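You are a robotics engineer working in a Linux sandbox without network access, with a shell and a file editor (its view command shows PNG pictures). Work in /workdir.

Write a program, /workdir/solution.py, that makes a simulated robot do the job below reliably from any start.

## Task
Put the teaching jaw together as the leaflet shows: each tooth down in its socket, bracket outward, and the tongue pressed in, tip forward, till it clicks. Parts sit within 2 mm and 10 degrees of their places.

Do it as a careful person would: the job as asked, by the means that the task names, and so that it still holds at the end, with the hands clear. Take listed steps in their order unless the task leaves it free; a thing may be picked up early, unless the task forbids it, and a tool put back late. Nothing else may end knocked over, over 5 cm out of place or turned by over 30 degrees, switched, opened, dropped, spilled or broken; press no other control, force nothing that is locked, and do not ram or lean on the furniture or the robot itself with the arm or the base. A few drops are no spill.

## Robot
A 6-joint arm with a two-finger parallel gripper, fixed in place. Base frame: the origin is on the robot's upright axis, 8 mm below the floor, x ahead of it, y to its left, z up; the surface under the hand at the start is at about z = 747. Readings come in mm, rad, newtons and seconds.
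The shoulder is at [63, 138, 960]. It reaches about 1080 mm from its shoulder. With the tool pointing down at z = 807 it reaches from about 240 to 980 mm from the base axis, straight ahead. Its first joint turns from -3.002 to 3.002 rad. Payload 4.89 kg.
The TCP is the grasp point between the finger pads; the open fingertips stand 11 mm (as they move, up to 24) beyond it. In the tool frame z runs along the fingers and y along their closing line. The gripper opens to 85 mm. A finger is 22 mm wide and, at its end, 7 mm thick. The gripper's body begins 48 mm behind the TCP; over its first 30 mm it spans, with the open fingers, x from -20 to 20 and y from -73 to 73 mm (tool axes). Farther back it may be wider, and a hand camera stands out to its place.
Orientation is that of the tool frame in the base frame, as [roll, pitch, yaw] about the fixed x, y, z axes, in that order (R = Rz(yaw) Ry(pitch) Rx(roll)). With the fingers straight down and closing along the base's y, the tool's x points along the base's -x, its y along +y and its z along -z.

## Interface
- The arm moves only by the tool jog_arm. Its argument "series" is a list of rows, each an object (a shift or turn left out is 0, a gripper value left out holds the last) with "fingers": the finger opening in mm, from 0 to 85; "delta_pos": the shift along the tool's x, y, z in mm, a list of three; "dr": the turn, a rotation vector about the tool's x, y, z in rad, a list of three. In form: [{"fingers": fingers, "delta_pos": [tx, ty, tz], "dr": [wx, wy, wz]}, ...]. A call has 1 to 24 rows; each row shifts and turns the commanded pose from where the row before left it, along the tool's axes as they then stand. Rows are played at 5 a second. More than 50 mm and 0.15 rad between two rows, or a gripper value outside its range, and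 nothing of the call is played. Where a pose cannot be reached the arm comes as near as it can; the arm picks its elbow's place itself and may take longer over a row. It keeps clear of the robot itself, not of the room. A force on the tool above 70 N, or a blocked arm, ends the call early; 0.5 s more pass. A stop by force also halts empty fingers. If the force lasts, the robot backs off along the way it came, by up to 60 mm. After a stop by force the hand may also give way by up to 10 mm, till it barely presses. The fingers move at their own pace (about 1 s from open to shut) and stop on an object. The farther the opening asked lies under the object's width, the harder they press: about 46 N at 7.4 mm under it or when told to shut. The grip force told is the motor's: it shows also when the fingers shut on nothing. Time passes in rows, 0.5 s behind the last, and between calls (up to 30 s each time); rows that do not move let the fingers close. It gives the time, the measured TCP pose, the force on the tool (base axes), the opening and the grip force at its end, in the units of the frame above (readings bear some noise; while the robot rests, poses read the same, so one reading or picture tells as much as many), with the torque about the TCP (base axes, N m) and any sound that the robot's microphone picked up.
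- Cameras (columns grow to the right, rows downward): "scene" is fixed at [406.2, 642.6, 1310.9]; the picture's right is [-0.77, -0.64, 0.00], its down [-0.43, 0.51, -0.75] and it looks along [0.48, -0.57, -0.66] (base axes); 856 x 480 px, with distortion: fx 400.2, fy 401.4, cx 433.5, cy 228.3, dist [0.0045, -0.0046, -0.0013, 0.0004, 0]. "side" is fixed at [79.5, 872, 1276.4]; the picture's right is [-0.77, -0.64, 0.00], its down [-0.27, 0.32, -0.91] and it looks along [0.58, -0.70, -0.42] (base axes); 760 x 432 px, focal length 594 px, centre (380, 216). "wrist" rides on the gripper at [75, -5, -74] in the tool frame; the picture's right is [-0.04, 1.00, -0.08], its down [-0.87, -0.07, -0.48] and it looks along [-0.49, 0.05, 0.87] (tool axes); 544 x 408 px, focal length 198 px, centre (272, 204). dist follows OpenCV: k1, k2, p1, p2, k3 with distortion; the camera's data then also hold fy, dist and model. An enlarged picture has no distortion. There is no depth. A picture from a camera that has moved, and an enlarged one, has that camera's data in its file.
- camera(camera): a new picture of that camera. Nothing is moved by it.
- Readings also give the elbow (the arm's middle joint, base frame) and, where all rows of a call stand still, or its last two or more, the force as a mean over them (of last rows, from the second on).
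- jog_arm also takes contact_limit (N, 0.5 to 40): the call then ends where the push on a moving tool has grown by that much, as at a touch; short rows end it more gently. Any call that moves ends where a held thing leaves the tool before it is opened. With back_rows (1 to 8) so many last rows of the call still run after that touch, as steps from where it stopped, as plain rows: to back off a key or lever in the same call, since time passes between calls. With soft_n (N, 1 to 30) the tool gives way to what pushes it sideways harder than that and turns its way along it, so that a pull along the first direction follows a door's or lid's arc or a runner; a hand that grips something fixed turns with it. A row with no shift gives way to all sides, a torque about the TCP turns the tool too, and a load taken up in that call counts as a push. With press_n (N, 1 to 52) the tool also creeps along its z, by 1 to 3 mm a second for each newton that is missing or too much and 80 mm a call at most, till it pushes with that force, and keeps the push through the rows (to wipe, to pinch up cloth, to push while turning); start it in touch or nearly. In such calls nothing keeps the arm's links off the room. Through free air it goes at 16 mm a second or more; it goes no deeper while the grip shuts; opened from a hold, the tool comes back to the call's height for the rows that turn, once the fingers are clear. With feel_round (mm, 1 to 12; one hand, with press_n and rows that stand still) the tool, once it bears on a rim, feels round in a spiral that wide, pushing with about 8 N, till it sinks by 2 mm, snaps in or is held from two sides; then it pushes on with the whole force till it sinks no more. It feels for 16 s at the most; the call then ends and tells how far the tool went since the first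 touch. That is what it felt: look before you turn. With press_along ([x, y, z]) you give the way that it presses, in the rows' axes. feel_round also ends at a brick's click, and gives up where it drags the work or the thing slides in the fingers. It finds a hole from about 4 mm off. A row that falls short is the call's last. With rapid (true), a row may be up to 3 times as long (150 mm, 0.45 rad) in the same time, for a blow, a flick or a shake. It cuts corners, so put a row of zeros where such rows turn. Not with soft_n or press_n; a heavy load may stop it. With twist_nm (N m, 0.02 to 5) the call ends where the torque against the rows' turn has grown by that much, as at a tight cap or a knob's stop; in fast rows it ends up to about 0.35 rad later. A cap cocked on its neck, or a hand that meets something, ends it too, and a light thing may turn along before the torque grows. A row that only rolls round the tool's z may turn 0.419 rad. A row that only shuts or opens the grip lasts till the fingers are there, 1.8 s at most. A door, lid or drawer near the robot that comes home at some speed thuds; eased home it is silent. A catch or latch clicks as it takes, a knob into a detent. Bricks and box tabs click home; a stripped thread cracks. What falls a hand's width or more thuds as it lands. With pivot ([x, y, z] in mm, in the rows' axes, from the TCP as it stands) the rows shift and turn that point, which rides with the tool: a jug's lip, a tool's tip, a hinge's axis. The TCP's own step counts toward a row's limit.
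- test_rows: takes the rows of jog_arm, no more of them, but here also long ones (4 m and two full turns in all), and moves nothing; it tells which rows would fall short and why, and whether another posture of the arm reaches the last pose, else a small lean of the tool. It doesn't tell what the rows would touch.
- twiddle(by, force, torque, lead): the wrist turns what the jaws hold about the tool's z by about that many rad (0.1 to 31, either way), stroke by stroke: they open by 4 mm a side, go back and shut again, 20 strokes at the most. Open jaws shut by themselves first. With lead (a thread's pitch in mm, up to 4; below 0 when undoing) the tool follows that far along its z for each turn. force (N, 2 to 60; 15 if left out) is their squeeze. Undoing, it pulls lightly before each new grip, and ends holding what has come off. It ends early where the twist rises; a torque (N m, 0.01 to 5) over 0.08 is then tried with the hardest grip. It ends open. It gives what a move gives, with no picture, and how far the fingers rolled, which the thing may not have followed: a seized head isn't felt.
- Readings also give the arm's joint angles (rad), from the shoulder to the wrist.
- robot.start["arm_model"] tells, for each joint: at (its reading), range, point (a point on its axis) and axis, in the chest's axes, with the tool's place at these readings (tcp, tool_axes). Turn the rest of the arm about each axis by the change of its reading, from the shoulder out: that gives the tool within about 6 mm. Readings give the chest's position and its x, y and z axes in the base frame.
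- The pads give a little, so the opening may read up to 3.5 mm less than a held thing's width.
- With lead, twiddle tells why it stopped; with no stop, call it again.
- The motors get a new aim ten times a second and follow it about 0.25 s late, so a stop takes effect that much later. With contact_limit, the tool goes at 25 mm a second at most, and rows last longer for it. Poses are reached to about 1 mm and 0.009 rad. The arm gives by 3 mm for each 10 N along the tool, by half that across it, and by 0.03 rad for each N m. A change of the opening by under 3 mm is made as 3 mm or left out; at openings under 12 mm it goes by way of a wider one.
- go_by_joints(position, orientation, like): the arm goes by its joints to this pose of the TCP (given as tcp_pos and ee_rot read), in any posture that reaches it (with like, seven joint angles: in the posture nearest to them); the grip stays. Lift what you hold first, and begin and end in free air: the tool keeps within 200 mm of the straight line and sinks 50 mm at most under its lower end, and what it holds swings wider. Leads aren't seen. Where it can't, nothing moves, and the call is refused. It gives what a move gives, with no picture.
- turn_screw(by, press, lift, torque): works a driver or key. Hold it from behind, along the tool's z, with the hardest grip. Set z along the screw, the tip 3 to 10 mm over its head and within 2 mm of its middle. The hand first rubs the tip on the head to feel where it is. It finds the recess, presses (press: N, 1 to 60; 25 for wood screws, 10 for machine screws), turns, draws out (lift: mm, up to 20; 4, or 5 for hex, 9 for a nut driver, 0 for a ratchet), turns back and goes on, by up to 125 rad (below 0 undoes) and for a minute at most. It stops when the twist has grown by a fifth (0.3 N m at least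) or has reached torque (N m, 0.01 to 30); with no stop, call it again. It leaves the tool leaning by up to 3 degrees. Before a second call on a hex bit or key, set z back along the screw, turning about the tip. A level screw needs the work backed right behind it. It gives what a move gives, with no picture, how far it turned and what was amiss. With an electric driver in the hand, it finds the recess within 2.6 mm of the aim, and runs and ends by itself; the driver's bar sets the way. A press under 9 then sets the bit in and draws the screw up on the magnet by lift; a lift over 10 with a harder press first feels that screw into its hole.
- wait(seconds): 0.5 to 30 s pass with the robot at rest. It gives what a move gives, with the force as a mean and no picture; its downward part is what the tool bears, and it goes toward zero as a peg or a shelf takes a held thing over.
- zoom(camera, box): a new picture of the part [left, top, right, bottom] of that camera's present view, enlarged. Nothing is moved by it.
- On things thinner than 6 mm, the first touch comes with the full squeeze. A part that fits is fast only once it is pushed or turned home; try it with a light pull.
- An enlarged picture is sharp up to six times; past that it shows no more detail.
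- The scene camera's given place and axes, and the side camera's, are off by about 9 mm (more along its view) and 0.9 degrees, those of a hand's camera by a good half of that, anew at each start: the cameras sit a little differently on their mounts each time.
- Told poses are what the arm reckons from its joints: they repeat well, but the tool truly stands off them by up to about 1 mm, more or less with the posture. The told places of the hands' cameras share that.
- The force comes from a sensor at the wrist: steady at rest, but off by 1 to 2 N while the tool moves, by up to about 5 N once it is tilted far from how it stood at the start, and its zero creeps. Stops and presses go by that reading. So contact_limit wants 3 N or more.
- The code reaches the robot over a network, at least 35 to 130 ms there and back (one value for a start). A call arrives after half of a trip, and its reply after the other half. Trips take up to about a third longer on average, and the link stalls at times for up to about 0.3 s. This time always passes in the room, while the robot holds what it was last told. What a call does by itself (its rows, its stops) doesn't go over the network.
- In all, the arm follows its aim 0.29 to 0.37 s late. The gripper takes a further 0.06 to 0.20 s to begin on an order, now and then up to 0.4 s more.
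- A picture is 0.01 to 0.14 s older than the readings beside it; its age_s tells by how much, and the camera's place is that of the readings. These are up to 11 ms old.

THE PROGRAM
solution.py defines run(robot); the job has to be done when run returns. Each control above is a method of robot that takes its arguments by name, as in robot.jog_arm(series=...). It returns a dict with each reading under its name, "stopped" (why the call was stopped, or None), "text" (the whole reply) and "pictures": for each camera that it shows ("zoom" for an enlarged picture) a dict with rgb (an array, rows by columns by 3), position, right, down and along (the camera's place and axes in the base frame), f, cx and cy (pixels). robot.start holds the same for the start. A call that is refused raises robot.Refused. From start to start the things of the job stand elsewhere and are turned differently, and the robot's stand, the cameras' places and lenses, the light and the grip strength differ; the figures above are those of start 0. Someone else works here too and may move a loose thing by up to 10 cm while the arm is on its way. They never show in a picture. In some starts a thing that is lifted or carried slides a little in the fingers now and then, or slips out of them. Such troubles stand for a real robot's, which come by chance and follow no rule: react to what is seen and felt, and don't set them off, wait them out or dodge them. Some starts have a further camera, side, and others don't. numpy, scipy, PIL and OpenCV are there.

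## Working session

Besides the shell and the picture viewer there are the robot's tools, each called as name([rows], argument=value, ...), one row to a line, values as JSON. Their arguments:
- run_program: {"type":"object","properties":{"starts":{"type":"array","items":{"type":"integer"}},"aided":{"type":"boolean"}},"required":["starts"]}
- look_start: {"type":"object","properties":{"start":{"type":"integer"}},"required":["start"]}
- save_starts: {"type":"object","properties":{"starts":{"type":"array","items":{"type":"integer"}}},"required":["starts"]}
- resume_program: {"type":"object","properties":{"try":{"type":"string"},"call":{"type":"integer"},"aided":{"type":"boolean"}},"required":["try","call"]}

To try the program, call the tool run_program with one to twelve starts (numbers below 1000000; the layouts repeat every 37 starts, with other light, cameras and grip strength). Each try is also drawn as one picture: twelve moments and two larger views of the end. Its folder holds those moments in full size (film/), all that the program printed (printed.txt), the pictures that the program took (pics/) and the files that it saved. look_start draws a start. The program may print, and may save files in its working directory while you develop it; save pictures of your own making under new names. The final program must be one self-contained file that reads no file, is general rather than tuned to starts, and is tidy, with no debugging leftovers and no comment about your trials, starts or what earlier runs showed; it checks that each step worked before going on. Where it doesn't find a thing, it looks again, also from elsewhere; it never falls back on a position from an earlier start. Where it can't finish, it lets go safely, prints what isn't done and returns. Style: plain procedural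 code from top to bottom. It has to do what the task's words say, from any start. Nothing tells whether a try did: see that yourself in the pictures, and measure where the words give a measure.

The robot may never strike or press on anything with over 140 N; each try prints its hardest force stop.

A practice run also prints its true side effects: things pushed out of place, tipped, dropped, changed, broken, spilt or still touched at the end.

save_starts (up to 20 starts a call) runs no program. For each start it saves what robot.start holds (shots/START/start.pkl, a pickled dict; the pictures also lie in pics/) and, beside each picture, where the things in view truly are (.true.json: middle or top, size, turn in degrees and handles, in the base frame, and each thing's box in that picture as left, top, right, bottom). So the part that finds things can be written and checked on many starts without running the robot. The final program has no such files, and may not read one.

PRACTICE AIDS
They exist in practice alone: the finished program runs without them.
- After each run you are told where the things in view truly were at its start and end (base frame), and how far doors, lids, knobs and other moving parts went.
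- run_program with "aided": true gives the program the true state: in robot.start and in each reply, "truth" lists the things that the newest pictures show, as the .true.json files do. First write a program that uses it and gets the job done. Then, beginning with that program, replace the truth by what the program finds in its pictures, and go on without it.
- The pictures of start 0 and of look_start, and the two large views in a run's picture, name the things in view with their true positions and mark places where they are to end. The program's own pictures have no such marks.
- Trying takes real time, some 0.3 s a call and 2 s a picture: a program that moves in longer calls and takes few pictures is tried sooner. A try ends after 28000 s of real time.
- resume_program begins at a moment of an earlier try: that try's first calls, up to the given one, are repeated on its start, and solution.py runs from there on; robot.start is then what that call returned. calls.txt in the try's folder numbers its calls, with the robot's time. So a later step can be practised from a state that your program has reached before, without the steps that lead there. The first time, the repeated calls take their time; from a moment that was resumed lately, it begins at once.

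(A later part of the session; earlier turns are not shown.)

```bash
cd /workdir && ls src && wc -l src/* && cat src/p1_geom.py src/p2_parts.py
```

```text
base0.py
devtail.py
e1.py
e2.py
e3.py
e4.py
e5.py
e6.py
e7.py
f_tmp.py
p10_run.py
p1_geom.py
p2_parts.py
p3_arm.py
p4_pics.py
p5_jaw.py
p6_room.py
p7_fit.py
v_tmp.py
   94 src/base0.py
   46 src/devtail.py
   23 src/e1.py
   28 src/e2.py
   38 src/e3.py
   40 src/e4.py
   53 src/e5.py
   63 src/e6.py
   49 src/e7.py
   92 src/f_tmp.py
   18 src/p10_run.py
  107 src/p1_geom.py
  122 src/p2_parts.py
  186 src/p3_arm.py
  107 src/p4_pics.py
  144 src/p5_jaw.py
   91 src/p6_room.py
  243 src/p7_fit.py
   46 src/v_tmp.py
 1590 total
"""Put the teaching jaw together: the teeth from the back to the front, then the tongue.

The hand camera is calibrated on the jaw's sockets. Every part is then measured by fitting
its shape to pictures: where it rests, in the fingers, and at last in its seat.
Lengths are in mm, angles in rad, poses are 4 x 4 matrices in the base frame.
"""
from types import SimpleNamespace as Record

import cv2
import numpy as np
from scipy.ndimage import gaussian_filter
from scipy.optimize import least_squares, minimize
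from scipy.spatial.transform import Rotation

S = Record()  # what is known of the robot and the table at present


class Setback(Exception):
    """A step did not work out."""


# ---------------------------------------------------------------- geometry

UP = np.array([0.0, 0.0, 1.0])
DOWN = np.diag([-1.0, 1.0, -1.0])  # the tool's axes with the fingers straight down


def norm(v):
    return np.linalg.norm(v, axis=-1)


def unit(v):
    v = np.asarray(v, float)
    return v / np.maximum(norm(v), 1e-9)[..., None]


def wrap(angle):
    return (angle + np.pi) % (2 * np.pi) - np.pi


def heading(v):
    return np.arctan2(v[1], v[0])


def flat(angle):
    return np.array([np.cos(angle), np.sin(angle), 0.0])


def rot(v):
    v = np.array(v, float)
    return cv2.Rodrigues(v)[0] if v.ndim == 1 else Rotation.from_rotvec(v).as_matrix()


def rot_x(angle):
    return rot(np.multiply.outer(angle, [1, 0, 0]))


def rot_y(angle):
    return rot(np.multiply.outer(angle, [0, 1, 0]))


def rot_z(angle):
    return rot(np.multiply.outer(angle, [0, 0, 1]))


def turn_of(R):
    return Rotation.from_matrix(R).as_rotvec()


def swing(a, b):
    """The least turn that takes direction a to direction b."""
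    axis = np.cross(a, b)
    return rot(unit(axis) * np.arctan2(norm(axis), np.sum(a * b, -1))[..., None])


def pose(R, p):
    R, p = np.asarray(R), np.asarray(p)
    T = np.zeros(np.broadcast_shapes(R.shape[:-2], p.shape[:-1]) + (4, 4))
    T[..., :3, :3], T[..., :3, 3], T[..., 3, 3] = R, p, 1
    return T


def moved(T, shift):
    return pose(T[..., :3, :3], T[..., :3, 3] + shift)


def inv(T):
    return np.linalg.inv(T)


def apply(T, points):
    """Points given in the frame T (or in each of a stack of frames), in the outer frame."""
    shift = T[:3, 3] if T.ndim == 2 else T[:, None, :3, 3]
    return np.asarray(points, float) @ np.swapaxes(T[..., :3, :3], -1, -2) + shift


def oval(a, b, power, count=24):
    """A level ring of points between an ellipse (power 2) and a rectangle."""
    t = np.linspace(0, 2 * np.pi, count, endpoint=False)
    r = (abs(np.cos(t)) ** power + abs(np.sin(t)) ** power) ** (-1 / power)
    return np.column_stack([a * r * np.cos(t), b * r * np.sin(t), 0 * t])


def grid(*axes):
    return np.stack(np.meshgrid(*axes, indexing="ij"), -1).reshape(-1, len(axes)).astype(float)


# ---------------------------------------------------------------- the kit

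# The parts at full size, in the leaflet's order. A part's frame has z up and its origin
# where the root begins; the bracket, or the tongue's tip, is toward -y.
# crown rings: z, half width, front, back, squareness; root rings: z, half width, half depth.
KIT = {
    "small molar": dict(
        crown=[(0, 11.9, -11.4, 11.4, 3), (3.8, 13.1, -12.9, 12.9, 3.6),
               (8.9, 14.6, -13.8, 13.8, 3.4), (14.2, 15, -13.7, 13.6, 3.1),
               (18.1, 13.9, -12.6, 12.4, 3.3), (21.4, 11.7, -10.8, 10.5, 4.5),
               (23.9, 8.4, -7.6, 7.4, 4)],
        root=[(0, 11.9, 11.4), (-8, 10, 10), (-26.6, 6.3, 3)], squareness=3,
        bracket=(-15.6, 11.3)),
    "large molar": dict(
        crown=[(0, 14.1, -13.1, 13.1, 3), (2.4, 14.7, -14.6, 14.6, 3.7),
               (8.1, 17.3, -15.8, 15.8, 3.2), (14.3, 17.5, -15.8, 15.8, 3.1),
               (18.2, 16.5, -14.3, 14.2, 3.4), (22.2, 13.8, -12.5, 12.1, 4.3),
               (24.7, 9.9, -8.3, 7.8, 3.7)],
        root=[(0, 14.1, 13.1), (-8.2, 11.6, 11.7), (-26.5, 7.4, 3.3)], squareness=3,
        bracket=(-17.4, 11)),
    "premolar": dict(
        crown=[(0, 7.7, -9.9, 9.9, 2.2), (3.4, 9, -12, 12, 2.2), (8.7, 9.8, -12.4, 12.4, 2.4),
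               (16.4, 10.8, -11.7, 11.7, 2.3), (19.5, 10.1, -11.2, 11.1, 2.2),
               (23.7, 6, -10.1, 9.9, 2.5), (26.3, 1.1, -8.3, 8.3, 3.4)],
        root=[(0, 7.7, 9.9), (-24.5, 3.7, 5.2), (-26.8, 1.9, 2.6)], squareness=2.2,
        bracket=(-13.8, 12.1)),
    "canine": dict(
        crown=[(0, 7.4, -9.6, 9.6, 2.2), (5.1, 9.3, -11.4, 11.4, 2.1),
               (12.1, 10.1, -11.2, 11.2, 2.1), (18.8, 10.8, -10.3, 9.3, 2),
               (24.7, 9.8, -8.6, 6.1, 2.1), (29.7, 6.6, -6.7, 2.7, 2.2),
               (34.6, 1.3, -4.4, -1.8, 2.2)],
        root=[(0, 7.4, 9.6), (-24.9, 4, 5), (-27.3, 1, 1.3)], squareness=2.2,
        bracket=(-13.1, 15.7)),
    "incisor": dict(
        crown=[(0, 5.4, -8, 8, 2.2), (3.9, 6, -9.6, 9.5, 2.5), (10.5, 6.9, -8.9, 9.1, 2.5),
               (14.6, 7.3, -8.2, 7.8, 3.3), (20.5, 8.2, -6.8, 4.6, 2.8),
               (26.2, 8.4, -4.8, 0.8, 3.4), (28.8, 7.9, -3.9, -1.2, 3.4)],
        root=[(0, 5.4, 8), (-24.4, 3.1, 4.3), (-26.8, 1.2, 2)], squareness=2.2,
        bracket=(-11.1, 13)),
    "tongue": dict(
        crown=[(0, 23.6, -45.5, 46, 2.4), (3, 25.3, -47, 47.3, 2.3), (9, 25.8, -47.6, 47.7, 2.3),
               (15, 25.7, -47, 47, 2.3), (19.9, 24.2, -43.4, 44.5, 2.3),
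               (24.9, 19.9, -24, 34.6, 2.4), (27.5, 11, 0, 25, 2.3)],
        root=[(0, 7.6, 19), (-11.8, 6.3, 17.5)], squareness=5, flare=0.0064),
}

# One half of the arch, in the jaw's frame (z = 0 at the sockets' rims):
# part, x, y, turn in degrees, the rim's half width, half depth and squareness.
SOCKETS = [("incisor", 9.62, -70.70, 11.4, 7.0, 9.4, 2.2),
           ("incisor", 27.44, -63.40, 31.9, 7.0, 9.4, 2.2),
           ("canine", 43.84, -49.30, 47.4, 9.2, 10.9, 2.1),
           ("premolar", 57.67, -29.75, 60.0, 9.2, 11.3, 2.2),
           ("premolar", 67.74, -7.98, 69.5, 9.2, 11.3, 2.2),
           ("large molar", 76.12, 21.57, 78.3, 15.3, 14.25, 3.0),
           ("small molar", 80.45, 56.15, 87.1, 13.25, 12.6, 3.0)]
JAW_HEIGHT, MOUTH_DEPTH, CHAMFER = 51.8, 17.0, 1.23
SEATS = [Record(kind=kind, T=pose(rot_z(side * np.radians(turn)), [side * x, y, 0]), rim=rim)
         for kind, x, y, turn, *rim in SOCKETS for side in (1, -1)]
SEATS.append(Record(kind="tongue", T=moved(np.eye(4), [0, 27.8, -MOUTH_DEPTH]),
                    rim=(9.7, 21.05, 4.5)))
RACK_HEIGHT = 35.7
LEAFLET_SIZE, LEAFLET_LEAN = np.array([400.0, 285.0]), np.radians(30)
CROWN, ROOT, BRACKET, FLESH = range(4)  # the colours that are told apart


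def skin_of(rings):
    """Points about 2 mm apart in height on the surface through the rings."""
    bands = [np.linspace(a, b, int(abs(b[0, 2] - a[0, 2]) / 2.5) + 1, endpoint=False)
             for a, b in zip(rings, rings[1:])]
    return np.vstack(bands + [rings[-1:]]).reshape(-1, 3)


def model_of(crown, root, squareness, bracket=None, flare=0):
    """A part at this kit's size: the convex pieces that a camera sees, and its skin."""
    crown = np.array([oval(a, (back - front) / 2, power, 32) + [0, (front + back) / 2, z]
                      for z, a, front, back, power in crown])
    crown[..., 0] *= 1 + flare * crown[..., 1]
    crown *= S.size
    root = S.size * np.array([oval(a, b, squareness, 32) + z * UP for z, a, b in root])
    pieces = {FLESH: np.vstack(crown)}
    if bracket:
        plate = oval(5.1, 5.1, 3.5, 16)[:, [0, 2, 1]] + [0, *bracket]
        pieces = {CROWN: np.vstack(crown), ROOT: np.vstack(root),
                  BRACKET: S.size * np.vstack([plate + [0, 0.2, 0], plate + [0, 1.5, 0]])}
    top = crown[-1, 0, 2]
    return Record(pieces=pieces, crown=skin_of(crown), top=top, middle=0.45 * top * UP,
                  skin=np.vstack([skin_of(crown), skin_of(root)]), depth=-root[-1, 0, 2])


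def rims(inset=0.0, depth=0.0, count=24):
    """The rims of all seats, in the jaw's frame."""
    return S.size * np.array([
        apply(s.T, oval(s.rim[0] - inset, s.rim[1] - inset, s.rim[2], count) - depth * UP)
        for s in SEATS])


def arch(front, rear, back, z):
    """A line round the arch, `front` to `rear` outside the sockets' middles."""
    half = [[x, y, z] + out * flat(np.radians(turn - 90))
            for out, (_, x, y, turn, *_) in zip(np.linspace(front, rear, 7), SOCKETS)]
    half = np.array(half + [[half[-1][0], back, z]])
    return apply(S.jaw, S.size * np.vstack([half[::-1] * [-1, 1, 1], half]))


def seat_pose(seat):
    T = SEATS[seat].T
    return S.jaw @ pose(T[:3, :3], S.size * T[:3, 3])


def empty_seats(kind=None):
    taken = [part.seat for part in S.parts]
    return [i for i, seat in enumerate(SEATS) if i not in taken and kind in (None, seat.kind)]


def middle_of(part):
    return apply(part.T, S.models[part.kind].middle)


def other_than(part):
    return [other for other in S.parts if other is not part]
```

```bash
cd /workdir && cat src/p3_arm.py src/p4_pics.py
```

```text
# ---------------------------------------------------------------- the arm's shape

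UPPER_ARM, FOREARM, SIDESTEP, WRIST, HAND = 425.0, 392.0, 134.0, 100.0, 242.0
JOINT_LIMITS = np.array([(-2.5, -0.9, 0.16, -1.1, 0.3, -3), (2.5, 1.75, 2.75, 4.7, 2.84, 3)])
CRUISE = 100.0  # height over the table that clears everything but the leaflet


def tool_at(q):
    """The tool's pose for each row of six joint angles."""
    base = rot_z(q[:, 0])
    upper, fore = base @ rot_y(q[:, 1]), base @ rot_y(q[:, 1] + q[:, 2])
    wrist = fore @ rot_y(-q[:, 3])
    R = wrist @ rot_x(np.pi / 2 - q[:, 4]) @ rot_z(-q[:, 5]) @ DOWN
    return pose(R, S.shoulder + UPPER_ARM * upper[..., 2] + FOREARM * fore[..., 2]
                + SIDESTEP * base[..., 1] + WRIST * wrist[..., 0] + HAND * R[..., 2])


def joints_for(Ts):
    """Joint angles for a stack of tool poses; one out of reach has a straight elbow."""
    R = Ts[:, :3, :3]
    p = Ts[:, :3, 3] - HAND * R[..., 2] - S.shoulder
    base = heading(p.T) - np.arcsin(SIDESTEP / np.maximum(norm(p[:, :2]), SIDESTEP))
    back = rot_z(-base)
    R, p = back @ R, np.einsum("nij,nj->ni", back, p)
    pitch, side = np.arctan2(-R[:, 0, 2], -R[:, 2, 2]), np.arcsin(R[:, 1, 2].clip(-1, 1))
    out, up = p[:, 0] - WRIST * np.cos(pitch), p[:, 2] + WRIST * np.sin(pitch)
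    bend = (out ** 2 + up ** 2 - UPPER_ARM ** 2 - FOREARM ** 2) / (2 * UPPER_ARM * FOREARM)
    elbow = np.arccos(bend.clip(-1, 1))
    lift = np.arctan2(out, up) - np.arctan2(np.sin(elbow), UPPER_ARM / FOREARM + np.cos(elbow))
    rest = rot_x(-side) @ rot_y(-pitch) @ R @ DOWN
    return np.column_stack([base, lift, elbow, lift + elbow - pitch, np.pi / 2 - side,
                            -heading(rest[:, :, 0].T)])


def reachable(Ts):
    q = joints_for(Ts)
    return np.all((q > JOINT_LIMITS[0]) & (q < JOINT_LIMITS[1]), 1) & (Ts[:, 2, 2] < -0.2)


def tip_reach(opening):
    """How far the fingertips stand beyond the TCP."""
    return np.interp(opening, [0, 20, 30, 55, 70, 85], [24.3, 24.4, 23.9, 20.3, 16.5, 11])


# Balls (x, y, z, radius) that outline a finger, from the middle of its tip's inner edge.
FINGER = np.vstack([
    grid([-8.5, -4, 0, 4, 8.5], [0, 7], [0], [0]),
    grid([-11, 11], [0, 7], [-2.5, -6, -10, -15, -21, -28, -35], [0]),
    grid([-8, 0, 8], [13], [-7, -14, -24], [0]),
    grid([-16, 0, 16], [3, 12], [-42], [4]),
    grid([-11, 11], [20], [-44], [4]),
    grid([-11, 0, 11], [29], [-49], [4]),
    grid([-14, 14], [2, 28], [-62], [7])])
PALM = np.vstack([
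    grid([0], [-50, 0, 50], [-72], [24]), [(-40, 0, -100, 20)],
    grid([0], [0], [-125, -160], [42]), grid([0], [0], [-200, -250], [52])])


def arm_balls(Ts, opening, every=1):
    """Centres and radii of balls that outline the hand, the wrist and the forearm."""
    opening = np.broadcast_to(opening, len(Ts))
    shift = np.column_stack([0 * opening, opening / 2, tip_reach(opening), 0 * opening])
    finger = FINGER[::every] + shift[:, None]
    camera = [[*apply(S.eye, [0, 0, -16]), 23], [55, 0, -125, 20]]
    fixed = np.tile(np.vstack([PALM, camera]), (len(Ts), 1, 1))
    hand = np.hstack([finger, finger * [-1, -1, 1, 1], fixed])
    q = joints_for(Ts)
    base = rot_z(q[:, 0])
    fore = (base @ rot_y(q[:, 1] + q[:, 2]))[..., 2]
    end = S.shoulder + UPPER_ARM * (base @ rot_y(q[:, 1]))[..., 2] + FOREARM * fore
    arm = [end + d * base[..., 1] for d in (0, 70, SIDESTEP)] + [end - 90 * fore]
    arm.append(1.25 * arm[2] - 0.25 * (Ts[:, :3, 3] - HAND * Ts[:, :3, 2]))
    return (np.hstack([apply(Ts, hand[..., :3]), np.stack(arm, 1)]),
            np.r_[hand[0, :, 3], [56] * len(arm)])


def leaflet_gap(centres, radii):
    """How far each set of balls is from the leaflet."""
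    if S.leaflet is None:
        return np.full(len(centres), np.inf)
    p = apply(inv(S.leaflet.T), centres)
    width, height = S.leaflet.size
    out = np.stack([-p[..., 0], abs(p[..., 1]) - width / 2 - 5, p[..., 2] - height - 5], -1)
    return (norm(np.maximum(out, 0)) - radii).min(1)


def headroom(Ts):
    """By how much the arm and its load are in free air at each pose."""
    centres, radii = arm_balls(Ts, S.opening if S.held else 55, 4)
    if S.held:
        load = apply(Ts @ S.in_hand, S.models[S.held.kind].skin[::-13])
        centres, radii = np.hstack([centres, load]), np.r_[radii, np.zeros(load.shape[1])]
    lowest = (centres[..., 2] - radii).min(1)
    return np.minimum(lowest - S.table - CRUISE, leaflet_gap(centres, radii) - 35)


# ---------------------------------------------------------------- moving

def note(reply):
    R = Rotation.from_euler("xyz", reply["ee_rot"]).as_matrix()
    S.tool = pose(R, reply["tcp_pos"])
    S.opening, S.force = reply["opening"], np.array(reply["force"])
    S.heard += " " + str(reply.get("heard", ""))
    if S.held:
        S.held.T = S.tool @ S.in_hand


def play(rows, **guard):
    """Plays rows; tells whether a touch that was asked for ended them."""
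    for i in range(0, len(rows), 24):
        try:
            reply = S.robot.jog_arm(series=rows[i:i + 24], **guard)
        except S.robot.Refused as refusal:
            raise Setback(f"a move was refused: {refusal}")
        note(reply)
        stop = reply["stopped"]
        if stop and guard and "left the tool" not in stop:
            return True
        if stop:
            raise Setback(stop)
    return False


def rows_through(path):
    rows = []
    for a, b in zip(path, path[1:]):
        step = inv(a) @ b
        rows.append({"delta_pos": step[:3, 3].tolist(), "dr": turn_of(step[:3, :3]).tolist()})
    return rows


def line(a, b, step):
    """Poses along the straight way from a to b."""
    shift, turn = b[:3, 3] - a[:3, 3], turn_of(b[:3, :3] @ a[:3, :3].T)
    t = np.linspace(0, 1, int(max(norm(shift) / step, norm(turn) / 0.1)) + 2)[:, None]
    return pose(rot(t * turn) @ a[:3, :3], a[:3, 3] + t * shift)


def sweep(a, b):
    """Poses on the way from a to b on which all joints turn evenly."""
    qa, qb = joints_for(np.array([a, b]))
    fine = tool_at(np.linspace(qa, qb, 21))
    steps = inv(fine[:-1]) @ fine[1:]
    count = 20 * max(norm(steps[:, :3, 3]).max() / (35 if S.held else 46),
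                     norm(turn_of(steps[:, :3, :3])).max() / 0.14)
    return tool_at(np.linspace(qa, qb, int(count) + 2))


def glide(T, step=15, **guard):
    return play(rows_through(line(S.tool, T, step)), **guard)


def raised(T, height):
    """The pose that much higher, drawn in as far as the arm's reach demands."""
    inward = flat(heading(S.shoulder - T[:3, 3]))
    Ts = moved(T, height * UP + np.arange(0, 300, 2)[:, None] * inward)
    return Ts[np.argmax(joints_for(Ts)[:, 2] > 0.1)]


def rise(height):
    glide(raised(S.tool, height))


def travel(T, fingers=None):
    """Goes up into free air, over, and down to the pose."""
    ends = np.array([S.tool, T])
    for extra in (0, 15, 35, 60, 100, 150, 220):
        a, b = (raised(end, max(extra - room, 0)) for end, room in zip(ends, headroom(ends)))
        way = sweep(a, b)
        if headroom(way).min() > -8:
            break
    else:
        raise Setback("there is no free way for the arm")
    over = rows_through(way)
    if fingers is not None:
        over[0]["fingers"] = float(fingers)
    pause = rows_through([T, T])
    play(rows_through(line(S.tool, a, 30)) + over + pause + rows_through(line(b, T, 30)))
    if norm(S.tool[:3, 3] - T[:3, 3]) > 12:
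        raise Setback("the arm fell short of its aim")


def set_fingers(opening):
    play([{"fingers": float(np.clip(opening, 0, 85))}])


# ---------------------------------------------------------------- pictures

def told_pose(shot):
    return pose(np.column_stack([shot["right"], shot["down"], shot["along"]]), shot["position"])


def camera_of(pic):
    return pic.told @ S.mount


def project(pic, points):
    seen = apply(inv(camera_of(pic)), points)
    return seen[..., :2] / np.maximum(seen[..., 2:], 5) * pic.f + pic.centre


def sample(image, pixels):
    """The image's values at the pixels, NaN outside it."""
    at = pixels.reshape(-1, pixels.shape[-2], 2).astype(np.float32)
    values = cv2.remap(image, at, None, cv2.INTER_LINEAR, borderValue=(np.nan,) * 4)
    return values.reshape(pixels.shape[:-1] + image.shape[2:])


def fill_hull(image, points, value):
    hull = cv2.convexHull(np.round(16 * points).astype(np.int32))
    cv2.fillConvexPoly(image, hull, float(value), shift=4)


def covered(pic, solids, margin=2):
    """The pixels that convex solids, each given by its points, cover."""
    mask = np.zeros(pic.light.shape, np.uint8)
    for points in solids:
        fill_hull(mask, project(pic, points), 1)
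    return cv2.dilate(mask, None, iterations=margin) > 0


def develop(shot):
    """A picture as logarithms of brightness, redness and blueness, NaN behind the fingers."""
    logs = np.log(cv2.GaussianBlur(shot["rgb"].astype(np.float32), (0, 0), 0.7) + 8)
    pic = Record(told=told_pose(shot), f=shot["f"], light=logs[..., 1].copy(),
                 centre=np.array([shot["cx"], shot["cy"]]) - 0.5,
                 hue=logs[..., ::2] - logs[..., 1:2])
    inner, tip = S.opening / 2, tip_reach(S.opening)
    hand = [grid([-12, 12], [inner - 0.5, inner + 8], [tip + 1, tip - 40]),
            grid([-9, 9], [inner + 5, inner + 14], [tip - 6, tip - 40]),
            np.vstack([grid([-20, 20], [inner - 1, inner + 32], [tip - 38]),
                       grid([-21, 21], [0, 70], [-52, -80])])]
    solids = [apply(S.tool, box * [1, side, 1]) for box in hand for side in (1, -1)]
    pic.light[covered(pic, solids)] = np.nan
    return pic


def photo(point, half):
    """An enlarged picture of all that is within `half` of the point."""
    lens = S.lens
    size = np.array(lens["rgb"].shape[1::-1])
    seen = apply(inv(S.tool @ S.eye @ S.mount), point)
    span = np.clip(lens["f"] * half / seen[2] / size[1], 1 / 12, 1 / 2) * size
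    middle = np.clip(lens["f"] * seen[:2] / seen[2] + [lens["cx"], lens["cy"]], span, size - span)
    box = np.round(np.r_[middle - span, middle + span]).astype(int).tolist()
    return develop(S.robot.zoom(camera="wrist", box=box)["pictures"]["zoom"])


def look(point, half, side=UP, distance=170, roll=None, hiding=None):
    """Takes the camera where it sees the point from about that side, and takes a picture.

    roll is the last joint's angle, where that matters; hiding maps the heights of
    what might stand in the line of sight.
    """
    side = unit(side)
    sides = unit(side + grid(*[[-0.9, -0.5, -0.2, 0, 0.2, 0.5, 0.9]] * 2, [0]))
    astray = 5 * norm(sides - side)
    if hiding is not None:
        rays = point + np.arange(12, 80, 6)[:, None, None] * sides + oval(12, 12, 2, 6)[:, None, None]
        astray += 5 * (height_at(hiding, rays) > rays[..., 2]).any(1).mean(0)
    options = grid(range(len(sides)), np.arange(-3, 3.2, 0.35), [0.12, 0.3],
                   [-0.4, 0, 0.4] if roll is None else [0], [0, 25, 60, 120])
    which, yaw, low, across, farther = options.T
    which = which.astype(int)
    aim = unit(np.column_stack([-low - 0.2 * half / distance, across, np.ones_like(low)]))
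    R = rot_z(yaw) @ DOWN
    R = swing(np.einsum("nij,nj->ni", R, aim), -sides[which]) @ R
    Ts = pose(R, point + (distance + farther)[:, None] * sides[which] - R @ S.eye[:3, 3])
    rolls, now = joints_for(Ts)[:, 5], joints_for(S.tool[None])[0, 5]
    cost = (astray[which] + 4 * (1 + R[:, 2, 2]) + farther / 60 + 2 * abs(across) * half / distance
            + (0.35 * abs(rolls - now) if roll is None else abs(rolls - roll)))
    order = np.argsort(cost)
    order = order[reachable(Ts[order])]
    for batch in np.array_split(order, 20):
        free = batch[headroom(Ts[batch]) > 0] if len(batch) else []
        if len(free):
            travel(Ts[free[0]], None if S.held else 55)
            return photo(point, half)
    raise Setback("the camera cannot get a view of a place")


def ramp(x, zero, one):
    return np.clip((x - zero) / (one - zero), 0, 1)


def typical_hue(pic):
    return np.median(pic.hue[::4, ::4], (0, 1))


def redness(pic):
    return ramp(pic.hue[..., 0] - typical_hue(pic)[0], 0.15, 0.35).astype(np.float32)
```

```bash
cd /workdir && cat src/p5_jaw.py src/p6_room.py
```

```text
# ---------------------------------------------------------------- finding the jaw

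def match_jaw(pic, jaw, reach, step, turns=(0,), sizes=(1,)):
    """Searches round a pose for where the empty seats look dark and the filled ones bright.

    Gives the mean contrast there, and the pose, scaled by the size that suits best.
    """
    edge = 1 + 0.8 * step
    bright, dark = rims(0.8 - edge, count=8), rims(0.8 + edge, count=8)
    for seat in (part.seat for part in S.parts if part.seat is not None):
        bright[seat] = dark[seat] + 14 * UP
        dark[seat] += 28 * SEATS[seat].T[:3, 1]
    shifts = grid(*[np.arange(-reach, reach + 0.1, step)] * 2, [0])
    best = (-1, jaw)
    for turn, size in grid(turns, sizes):
        T = jaw @ pose(size * rot_z(turn), 0 * UP)
        a, b = (sample(pic.light, project(pic, apply(T, np.vstack(p)) + shifts[:, None]))
                for p in (bright, dark))
        contrast = np.nansum((a - b).clip(-0.4, 0.4), 1) / (np.isfinite(a - b).sum(1) + 10)
        if contrast.max() > best[0]:
            best = (contrast.max(), moved(T, shifts[contrast.argmax()]))
    return best


def rim_edges(pic, jaw, reach):
    """Points on the empty seats' rims, the pixels where they show, and the rims' normals."""
    points = rims()[empty_seats()]
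    outer = project(pic, apply(jaw, points))
    inner = project(pic, apply(jaw, rims(CHAMFER, CHAMFER)[empty_seats()]))
    along = np.roll(outer, -1, 1) - np.roll(outer, 1, 1)
    normal = unit(along[..., ::-1] * [-1, 1])
    offsets = np.linspace(-reach, reach, 31) * pic.f / norm(camera_of(pic)[:3, 3] - jaw[:3, 3])

    def rise_at(pixels):
        a, b = (sample(pic.light, pixels[:, :, None] + (offsets + d)[:, None] * normal[:, :, None])
                for d in (0.6, -0.6))
        return a - b

    shows = (np.sum((outer - inner) * normal, -1) > 0)[..., None]
    merit = np.sqrt(abs(rise_at(outer))) + shows * np.sqrt(np.maximum(rise_at(inner), 0))
    good = merit.max(-1) > 0.35
    return points[good], (outer + offsets[merit.argmax(-1)][..., None] * normal)[good], normal[good]


def fit_jaw(pics, jaw, calibrate):
    """Fits the jaw's pose to its rims; to calibrate, also its size and the camera's mount."""
    mount = S.mount
    stiffness = np.r_[[0.01] * 3, [0.01, 0.01] + [0.25] * 6 if calibrate else [100] * 8,
                      [5] * 3 * len(pics)]
    x = np.zeros(len(stiffness))

    def poses(x):
        S.mount = mount @ pose(rot(x[8:11] / 500), x[5:8])
        T = jaw @ pose((1 + x[4] / 100) * rot_z(x[2] / 100), x[[0, 1, 3]])
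        return T, [moved(T, sag) for sag in x[11:].reshape(-1, 3)]

    def misfit(x):
        off = np.concatenate([np.sum((project(pic, apply(T, points)) - pixels) * normals, 1)
                              for pic, T, (points, pixels, normals) in zip(pics, poses(x)[1], seen)])
        return np.r_[off / (1 + (off / 0.7) ** 2) ** 0.25, stiffness * x]

    for search, reach in ((24 if calibrate else 4, 2.5), (3, 1.8), (1, 1.2), (0, 0.8), (0, 0.8)):
        seen = [rim_edges(pic, match_jaw(pic, T, search, 1)[1], reach)
                for pic, T in zip(pics, poses(x)[1])]
        x = least_squares(misfit, x, max_nfev=12).x
    T = poses(x)[0]
    if min(match_jaw(pic, T, 0, 1)[0] for pic in pics) < 0.12:
        S.mount = mount
        return False
    S.jaw, S.size = pose(T[:3, :3] / T[2, 2], T[:3, 3]), S.size * T[2, 2]
    S.table = S.jaw[2, 3] - JAW_HEIGHT * S.size
    return True


def spot_jaw(pic):
    """The middle of the largest red patch at the jaw's height, if it is as large as the jaw."""
    cells = grid(np.arange(250, 1100, 5), np.arange(-800, 900, 5), [S.table + 40]).reshape(170, -1, 3)
    share = cv2.GaussianBlur(np.nan_to_num(sample(redness(pic), project(pic, cells))), (0, 0), 11)
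    return cells.reshape(-1, 3)[share.argmax()] if share.max() > 0.5 else None


def fit_leaflet(pics, guesses):
    """Fits the leaflet's stand (x, y, turn, size) to its edges and its nine red drawings."""
    panels = grid([0], [-130, 0, 130], [45, 122, 205])[:, None]
    pairs = [[np.vstack(panels + oval(a, b, 2, 8)[:, [2, 0, 1]]) for a, b in ((17, 11), (48, 37))],
             [np.vstack([np.vstack([grid([0], np.arange(-180, 181, 40), [d]),
                                    grid([0], [d - 200, 200 - d], [15, 35, 240, 270])])
                         for d in way * np.array([1.5, 3, 7])]) for way in (1, -1)]]
    colours = [(redness(pic), ramp((pic.hue - typical_hue(pic)) @ np.float32([1, -1]), 0, 0.15))
               for pic in pics]

    def frames(v):
        return pose(rot_z(v[:, 2] / 200) @ rot_y(LEAFLET_LEAN), v[:, :3] * [1, 1, 0] + S.table * UP)

    def contrast(v):
        T, total = frames(v), -((v[:, 3] - 200) / 80) ** 2
        T[:, :3, :3] *= v[:, 3, None, None] / 200
        for k, pair in enumerate(pairs):
            a, b = (np.array([sample(colour[k], project(pic, apply(T, points)))
                              for pic, colour in zip(pics, colours)]) for points in pair)
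            total += np.nansum(a - b, (0, 2)) / np.maximum(np.isfinite(a - b).sum((0, 2)), 60)
        return total

    first = guesses[contrast(guesses).argmax()]
    for spread in (8, -5, 2):
        best = minimize(lambda v: -contrast(v[None])[0], first, method="Nelder-Mead",
                        options={"initial_simplex": first + spread * np.eye(5, 4, -1), "xatol": 0.2})
        first = best.x
    if best.fun < -0.6:
        S.leaflet = Record(fit=first, T=frames(first[None])[0], size=LEAFLET_SIZE * first[3] / 200)
    return best.fun < -0.6


def find_jaw():
    """Finds the jaw and the leaflet; the first time it also calibrates the camera."""
    ahead = heading(S.tool[:3, 3])
    for turn in (0.15, 0.5, -0.3, 0.9, -0.8, 0):
        out = flat(ahead + turn)
        wide = look(760 * out + (S.table + 40) * UP, 400, UP - 0.7 * out, 500)
        spot = spot_jaw(wide)
        stands = grid(np.arange(20, 420, 8), np.arange(-300, 300, 15), np.arange(-120, 121, 12), [200])
        if spot is None or not fit_leaflet([wide], stands + [*spot[:2], 0, 0]):
            continue
        spot[2] = S.table + JAW_HEIGHT * S.size
        first = S.jaw is None
        pics = [look(spot, 125, distance=330)]
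        contrast, jaw = match_jaw(pics[0], moved(np.eye(4), spot), 36, 3, np.arange(0, 6.28, 0.07),
                                  (0.88, 0.94, 1, 1.06, 1.12) if first else (1,))
        if contrast < 0.15:
            continue
        jaw = match_jaw(pics[0], jaw, 3, 1, np.arange(-4, 5) / 100,
                        np.arange(96, 105) / 100 if first else (1,))[1]
        spot = jaw[:3, 3]
        views = [([0, 0.7, 1], 190, 1.2), ([-0.7, 0, 1], 200, 0), ([0, -0.7, 1], 190, -1.2),
                 ([0.4, -0.2, 1], 200, -2.2), ([0, 0.7, 1], 220, -1.2)]
        pics += [look(spot, 115, side, far, roll) for side, far, roll in views[:5 * first]]
        if fit_jaw(pics, jaw, first):
            fit_leaflet([wide], stands + [*spot[:2], 0, 0])
            for part in S.parts:
                part.T = part.T if part.seat is None else seat_pose(part.seat)
            return
    raise Setback("the jaw and its leaflet are nowhere to be seen")


# ---------------------------------------------------------------- a map of the table

MAP_SHAPE = (900, 1200)  # cells of 1 mm along x and y


def cells_of(points):
    """Rows and columns of the map."""
    at = np.round(points[..., :2] - S.corner[:2]).astype(int)
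    return at[..., 0].clip(0, MAP_SHAPE[0] - 1), at[..., 1].clip(0, MAP_SHAPE[1] - 1)


def on_map(points):
    return (points - S.corner)[:, 1::-1]


def height_at(heights, points):
    return S.table + heights[cells_of(points)]


def height_map(parts):
    """How high the racks, the jaw and these parts stand over each cell of the table."""
    heights = np.zeros(MAP_SHAPE, np.float32)
    for rack in S.racks:
        fill_hull(heights, on_map(rack), RACK_HEIGHT * S.size)
    for outline in (arch(28, 31.6, 94, -41), arch(22, 27, 85, -30), arch(19, 24, 83, -12),
                    arch(16, 21, 81, 0), arch(-17, -22, 81, -MOUTH_DEPTH)):
        fill_hull(heights, on_map(outline), outline[0, 2] - S.table)
    for part in parts:
        skin, own = apply(part.T, S.models[part.kind].skin), np.zeros_like(heights)
        for z in np.arange(skin[:, 2].max(), skin[:, 2].min(), -2)[::-1]:
            fill_hull(own, on_map(skin[skin[:, 2] > z - 2]), z - S.table)
        np.maximum(heights, own, out=heights)
    return heights


def room_map(parts):
    """For levels 2 mm apart: how far each cell is from whatever reaches that level."""
    heights = height_map(parts)
    levels = np.arange(1, min(heights.max(), 130) + 2.5, 2)
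    return np.array([cv2.convertScaleAbs(cv2.distanceTransform(
        (heights < z).astype(np.uint8), cv2.DIST_L2, 5).clip(0, 100), alpha=2) for z in levels])


def clearance(room, Ts, opening):
    """The gap that is left beside the hand and the arm at each pose; below 0 they collide."""
    centres, radii = arm_balls(Ts, opening)
    over = centres[..., 2] - radii - S.table
    level = ((over - 1.5) // 2).astype(int).clip(0, len(room) - 1)
    beside = room[(level, *cells_of(centres))] / 2 - 0.5 - 1.1 * radii
    gap = np.minimum(beside.min(1), leaflet_gap(centres, 1.2 * radii) - 2)
    return np.where(reachable(Ts) & ((over - 0.15 * radii).min(1) > 0.3), gap, -1)


def from_above(pics, masks, height):
    """What each picture's mask shows at that height over each cell of the map."""
    cells = grid(*map(range, MAP_SHAPE), [height]).reshape(*MAP_SHAPE, 3) + S.corner
    return [sample(mask.astype(np.float32), project(pic, cells)) for pic, mask in zip(pics, masks)]


def map_racks(pics):
    """Finds the racks, and from them and the teeth in them this light's colours."""
    S.table_hue = np.median([typical_hue(pic) for pic in pics], 0)
    masks = []
    for pic in pics:
        red = pic.hue[..., 0] - S.table_hue[0]
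        mask = (red < -0.22).astype(np.uint8)
        outlines = cv2.findContours(mask, cv2.RETR_EXTERNAL, cv2.CHAIN_APPROX_SIMPLE)[0]
        cv2.drawContours(mask, outlines, -1, 1, -1)
        hidden = cv2.dilate((red > 0.3).astype(np.uint8), None, iterations=2) > mask
        masks.append(np.where(hidden | np.isnan(pic.light), np.nan, mask))
    top = RACK_HEIGHT * S.size
    votes = np.nan_to_num(np.array(from_above(pics, masks, top - 3) + from_above(pics, masks, 2)) - 0.5)
    solid = (votes.clip(0, 1).sum(0) + 4 * votes.clip(-1, 0).sum(0) > 0).astype(np.uint8)
    solid = cv2.morphologyEx(solid, cv2.MORPH_OPEN, cv2.getStructuringElement(2, (21, 21)))
    S.racks = []
    for outline in cv2.findContours(solid, cv2.RETR_EXTERNAL, cv2.CHAIN_APPROX_SIMPLE)[0]:
        box = cv2.minAreaRect(outline)
        if 90 < min(box[1]) < 175 and 170 < max(box[1]) < 300 and cv2.contourArea(
                cv2.convexHull(outline)) > 0.85 * np.prod(box[1]):
            S.racks.append(np.c_[cv2.boxPoints(box)[:, ::-1], [top] * 4] + S.corner)
    blues, whites = [], []
    for rack in S.racks:
        hues = np.vstack([pic.hue[covered(pic, [rack], 0) & np.isfinite(pic.light)] for pic in pics])
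        red = hues[:, 0] - S.table_hue[0]
        blues.append(np.percentile(hues[red < -0.22, 1], 80))
        whites += list(hues[(red > 0.03) & (red < 0.25)])
    if S.white is None:
        S.white = np.median(whites, 0) if len(whites) > 500 else S.table_hue + [0.1, -0.12]
        S.rack_blue = max(blues, default=S.white[1] + 0.5) - S.white[1]
```

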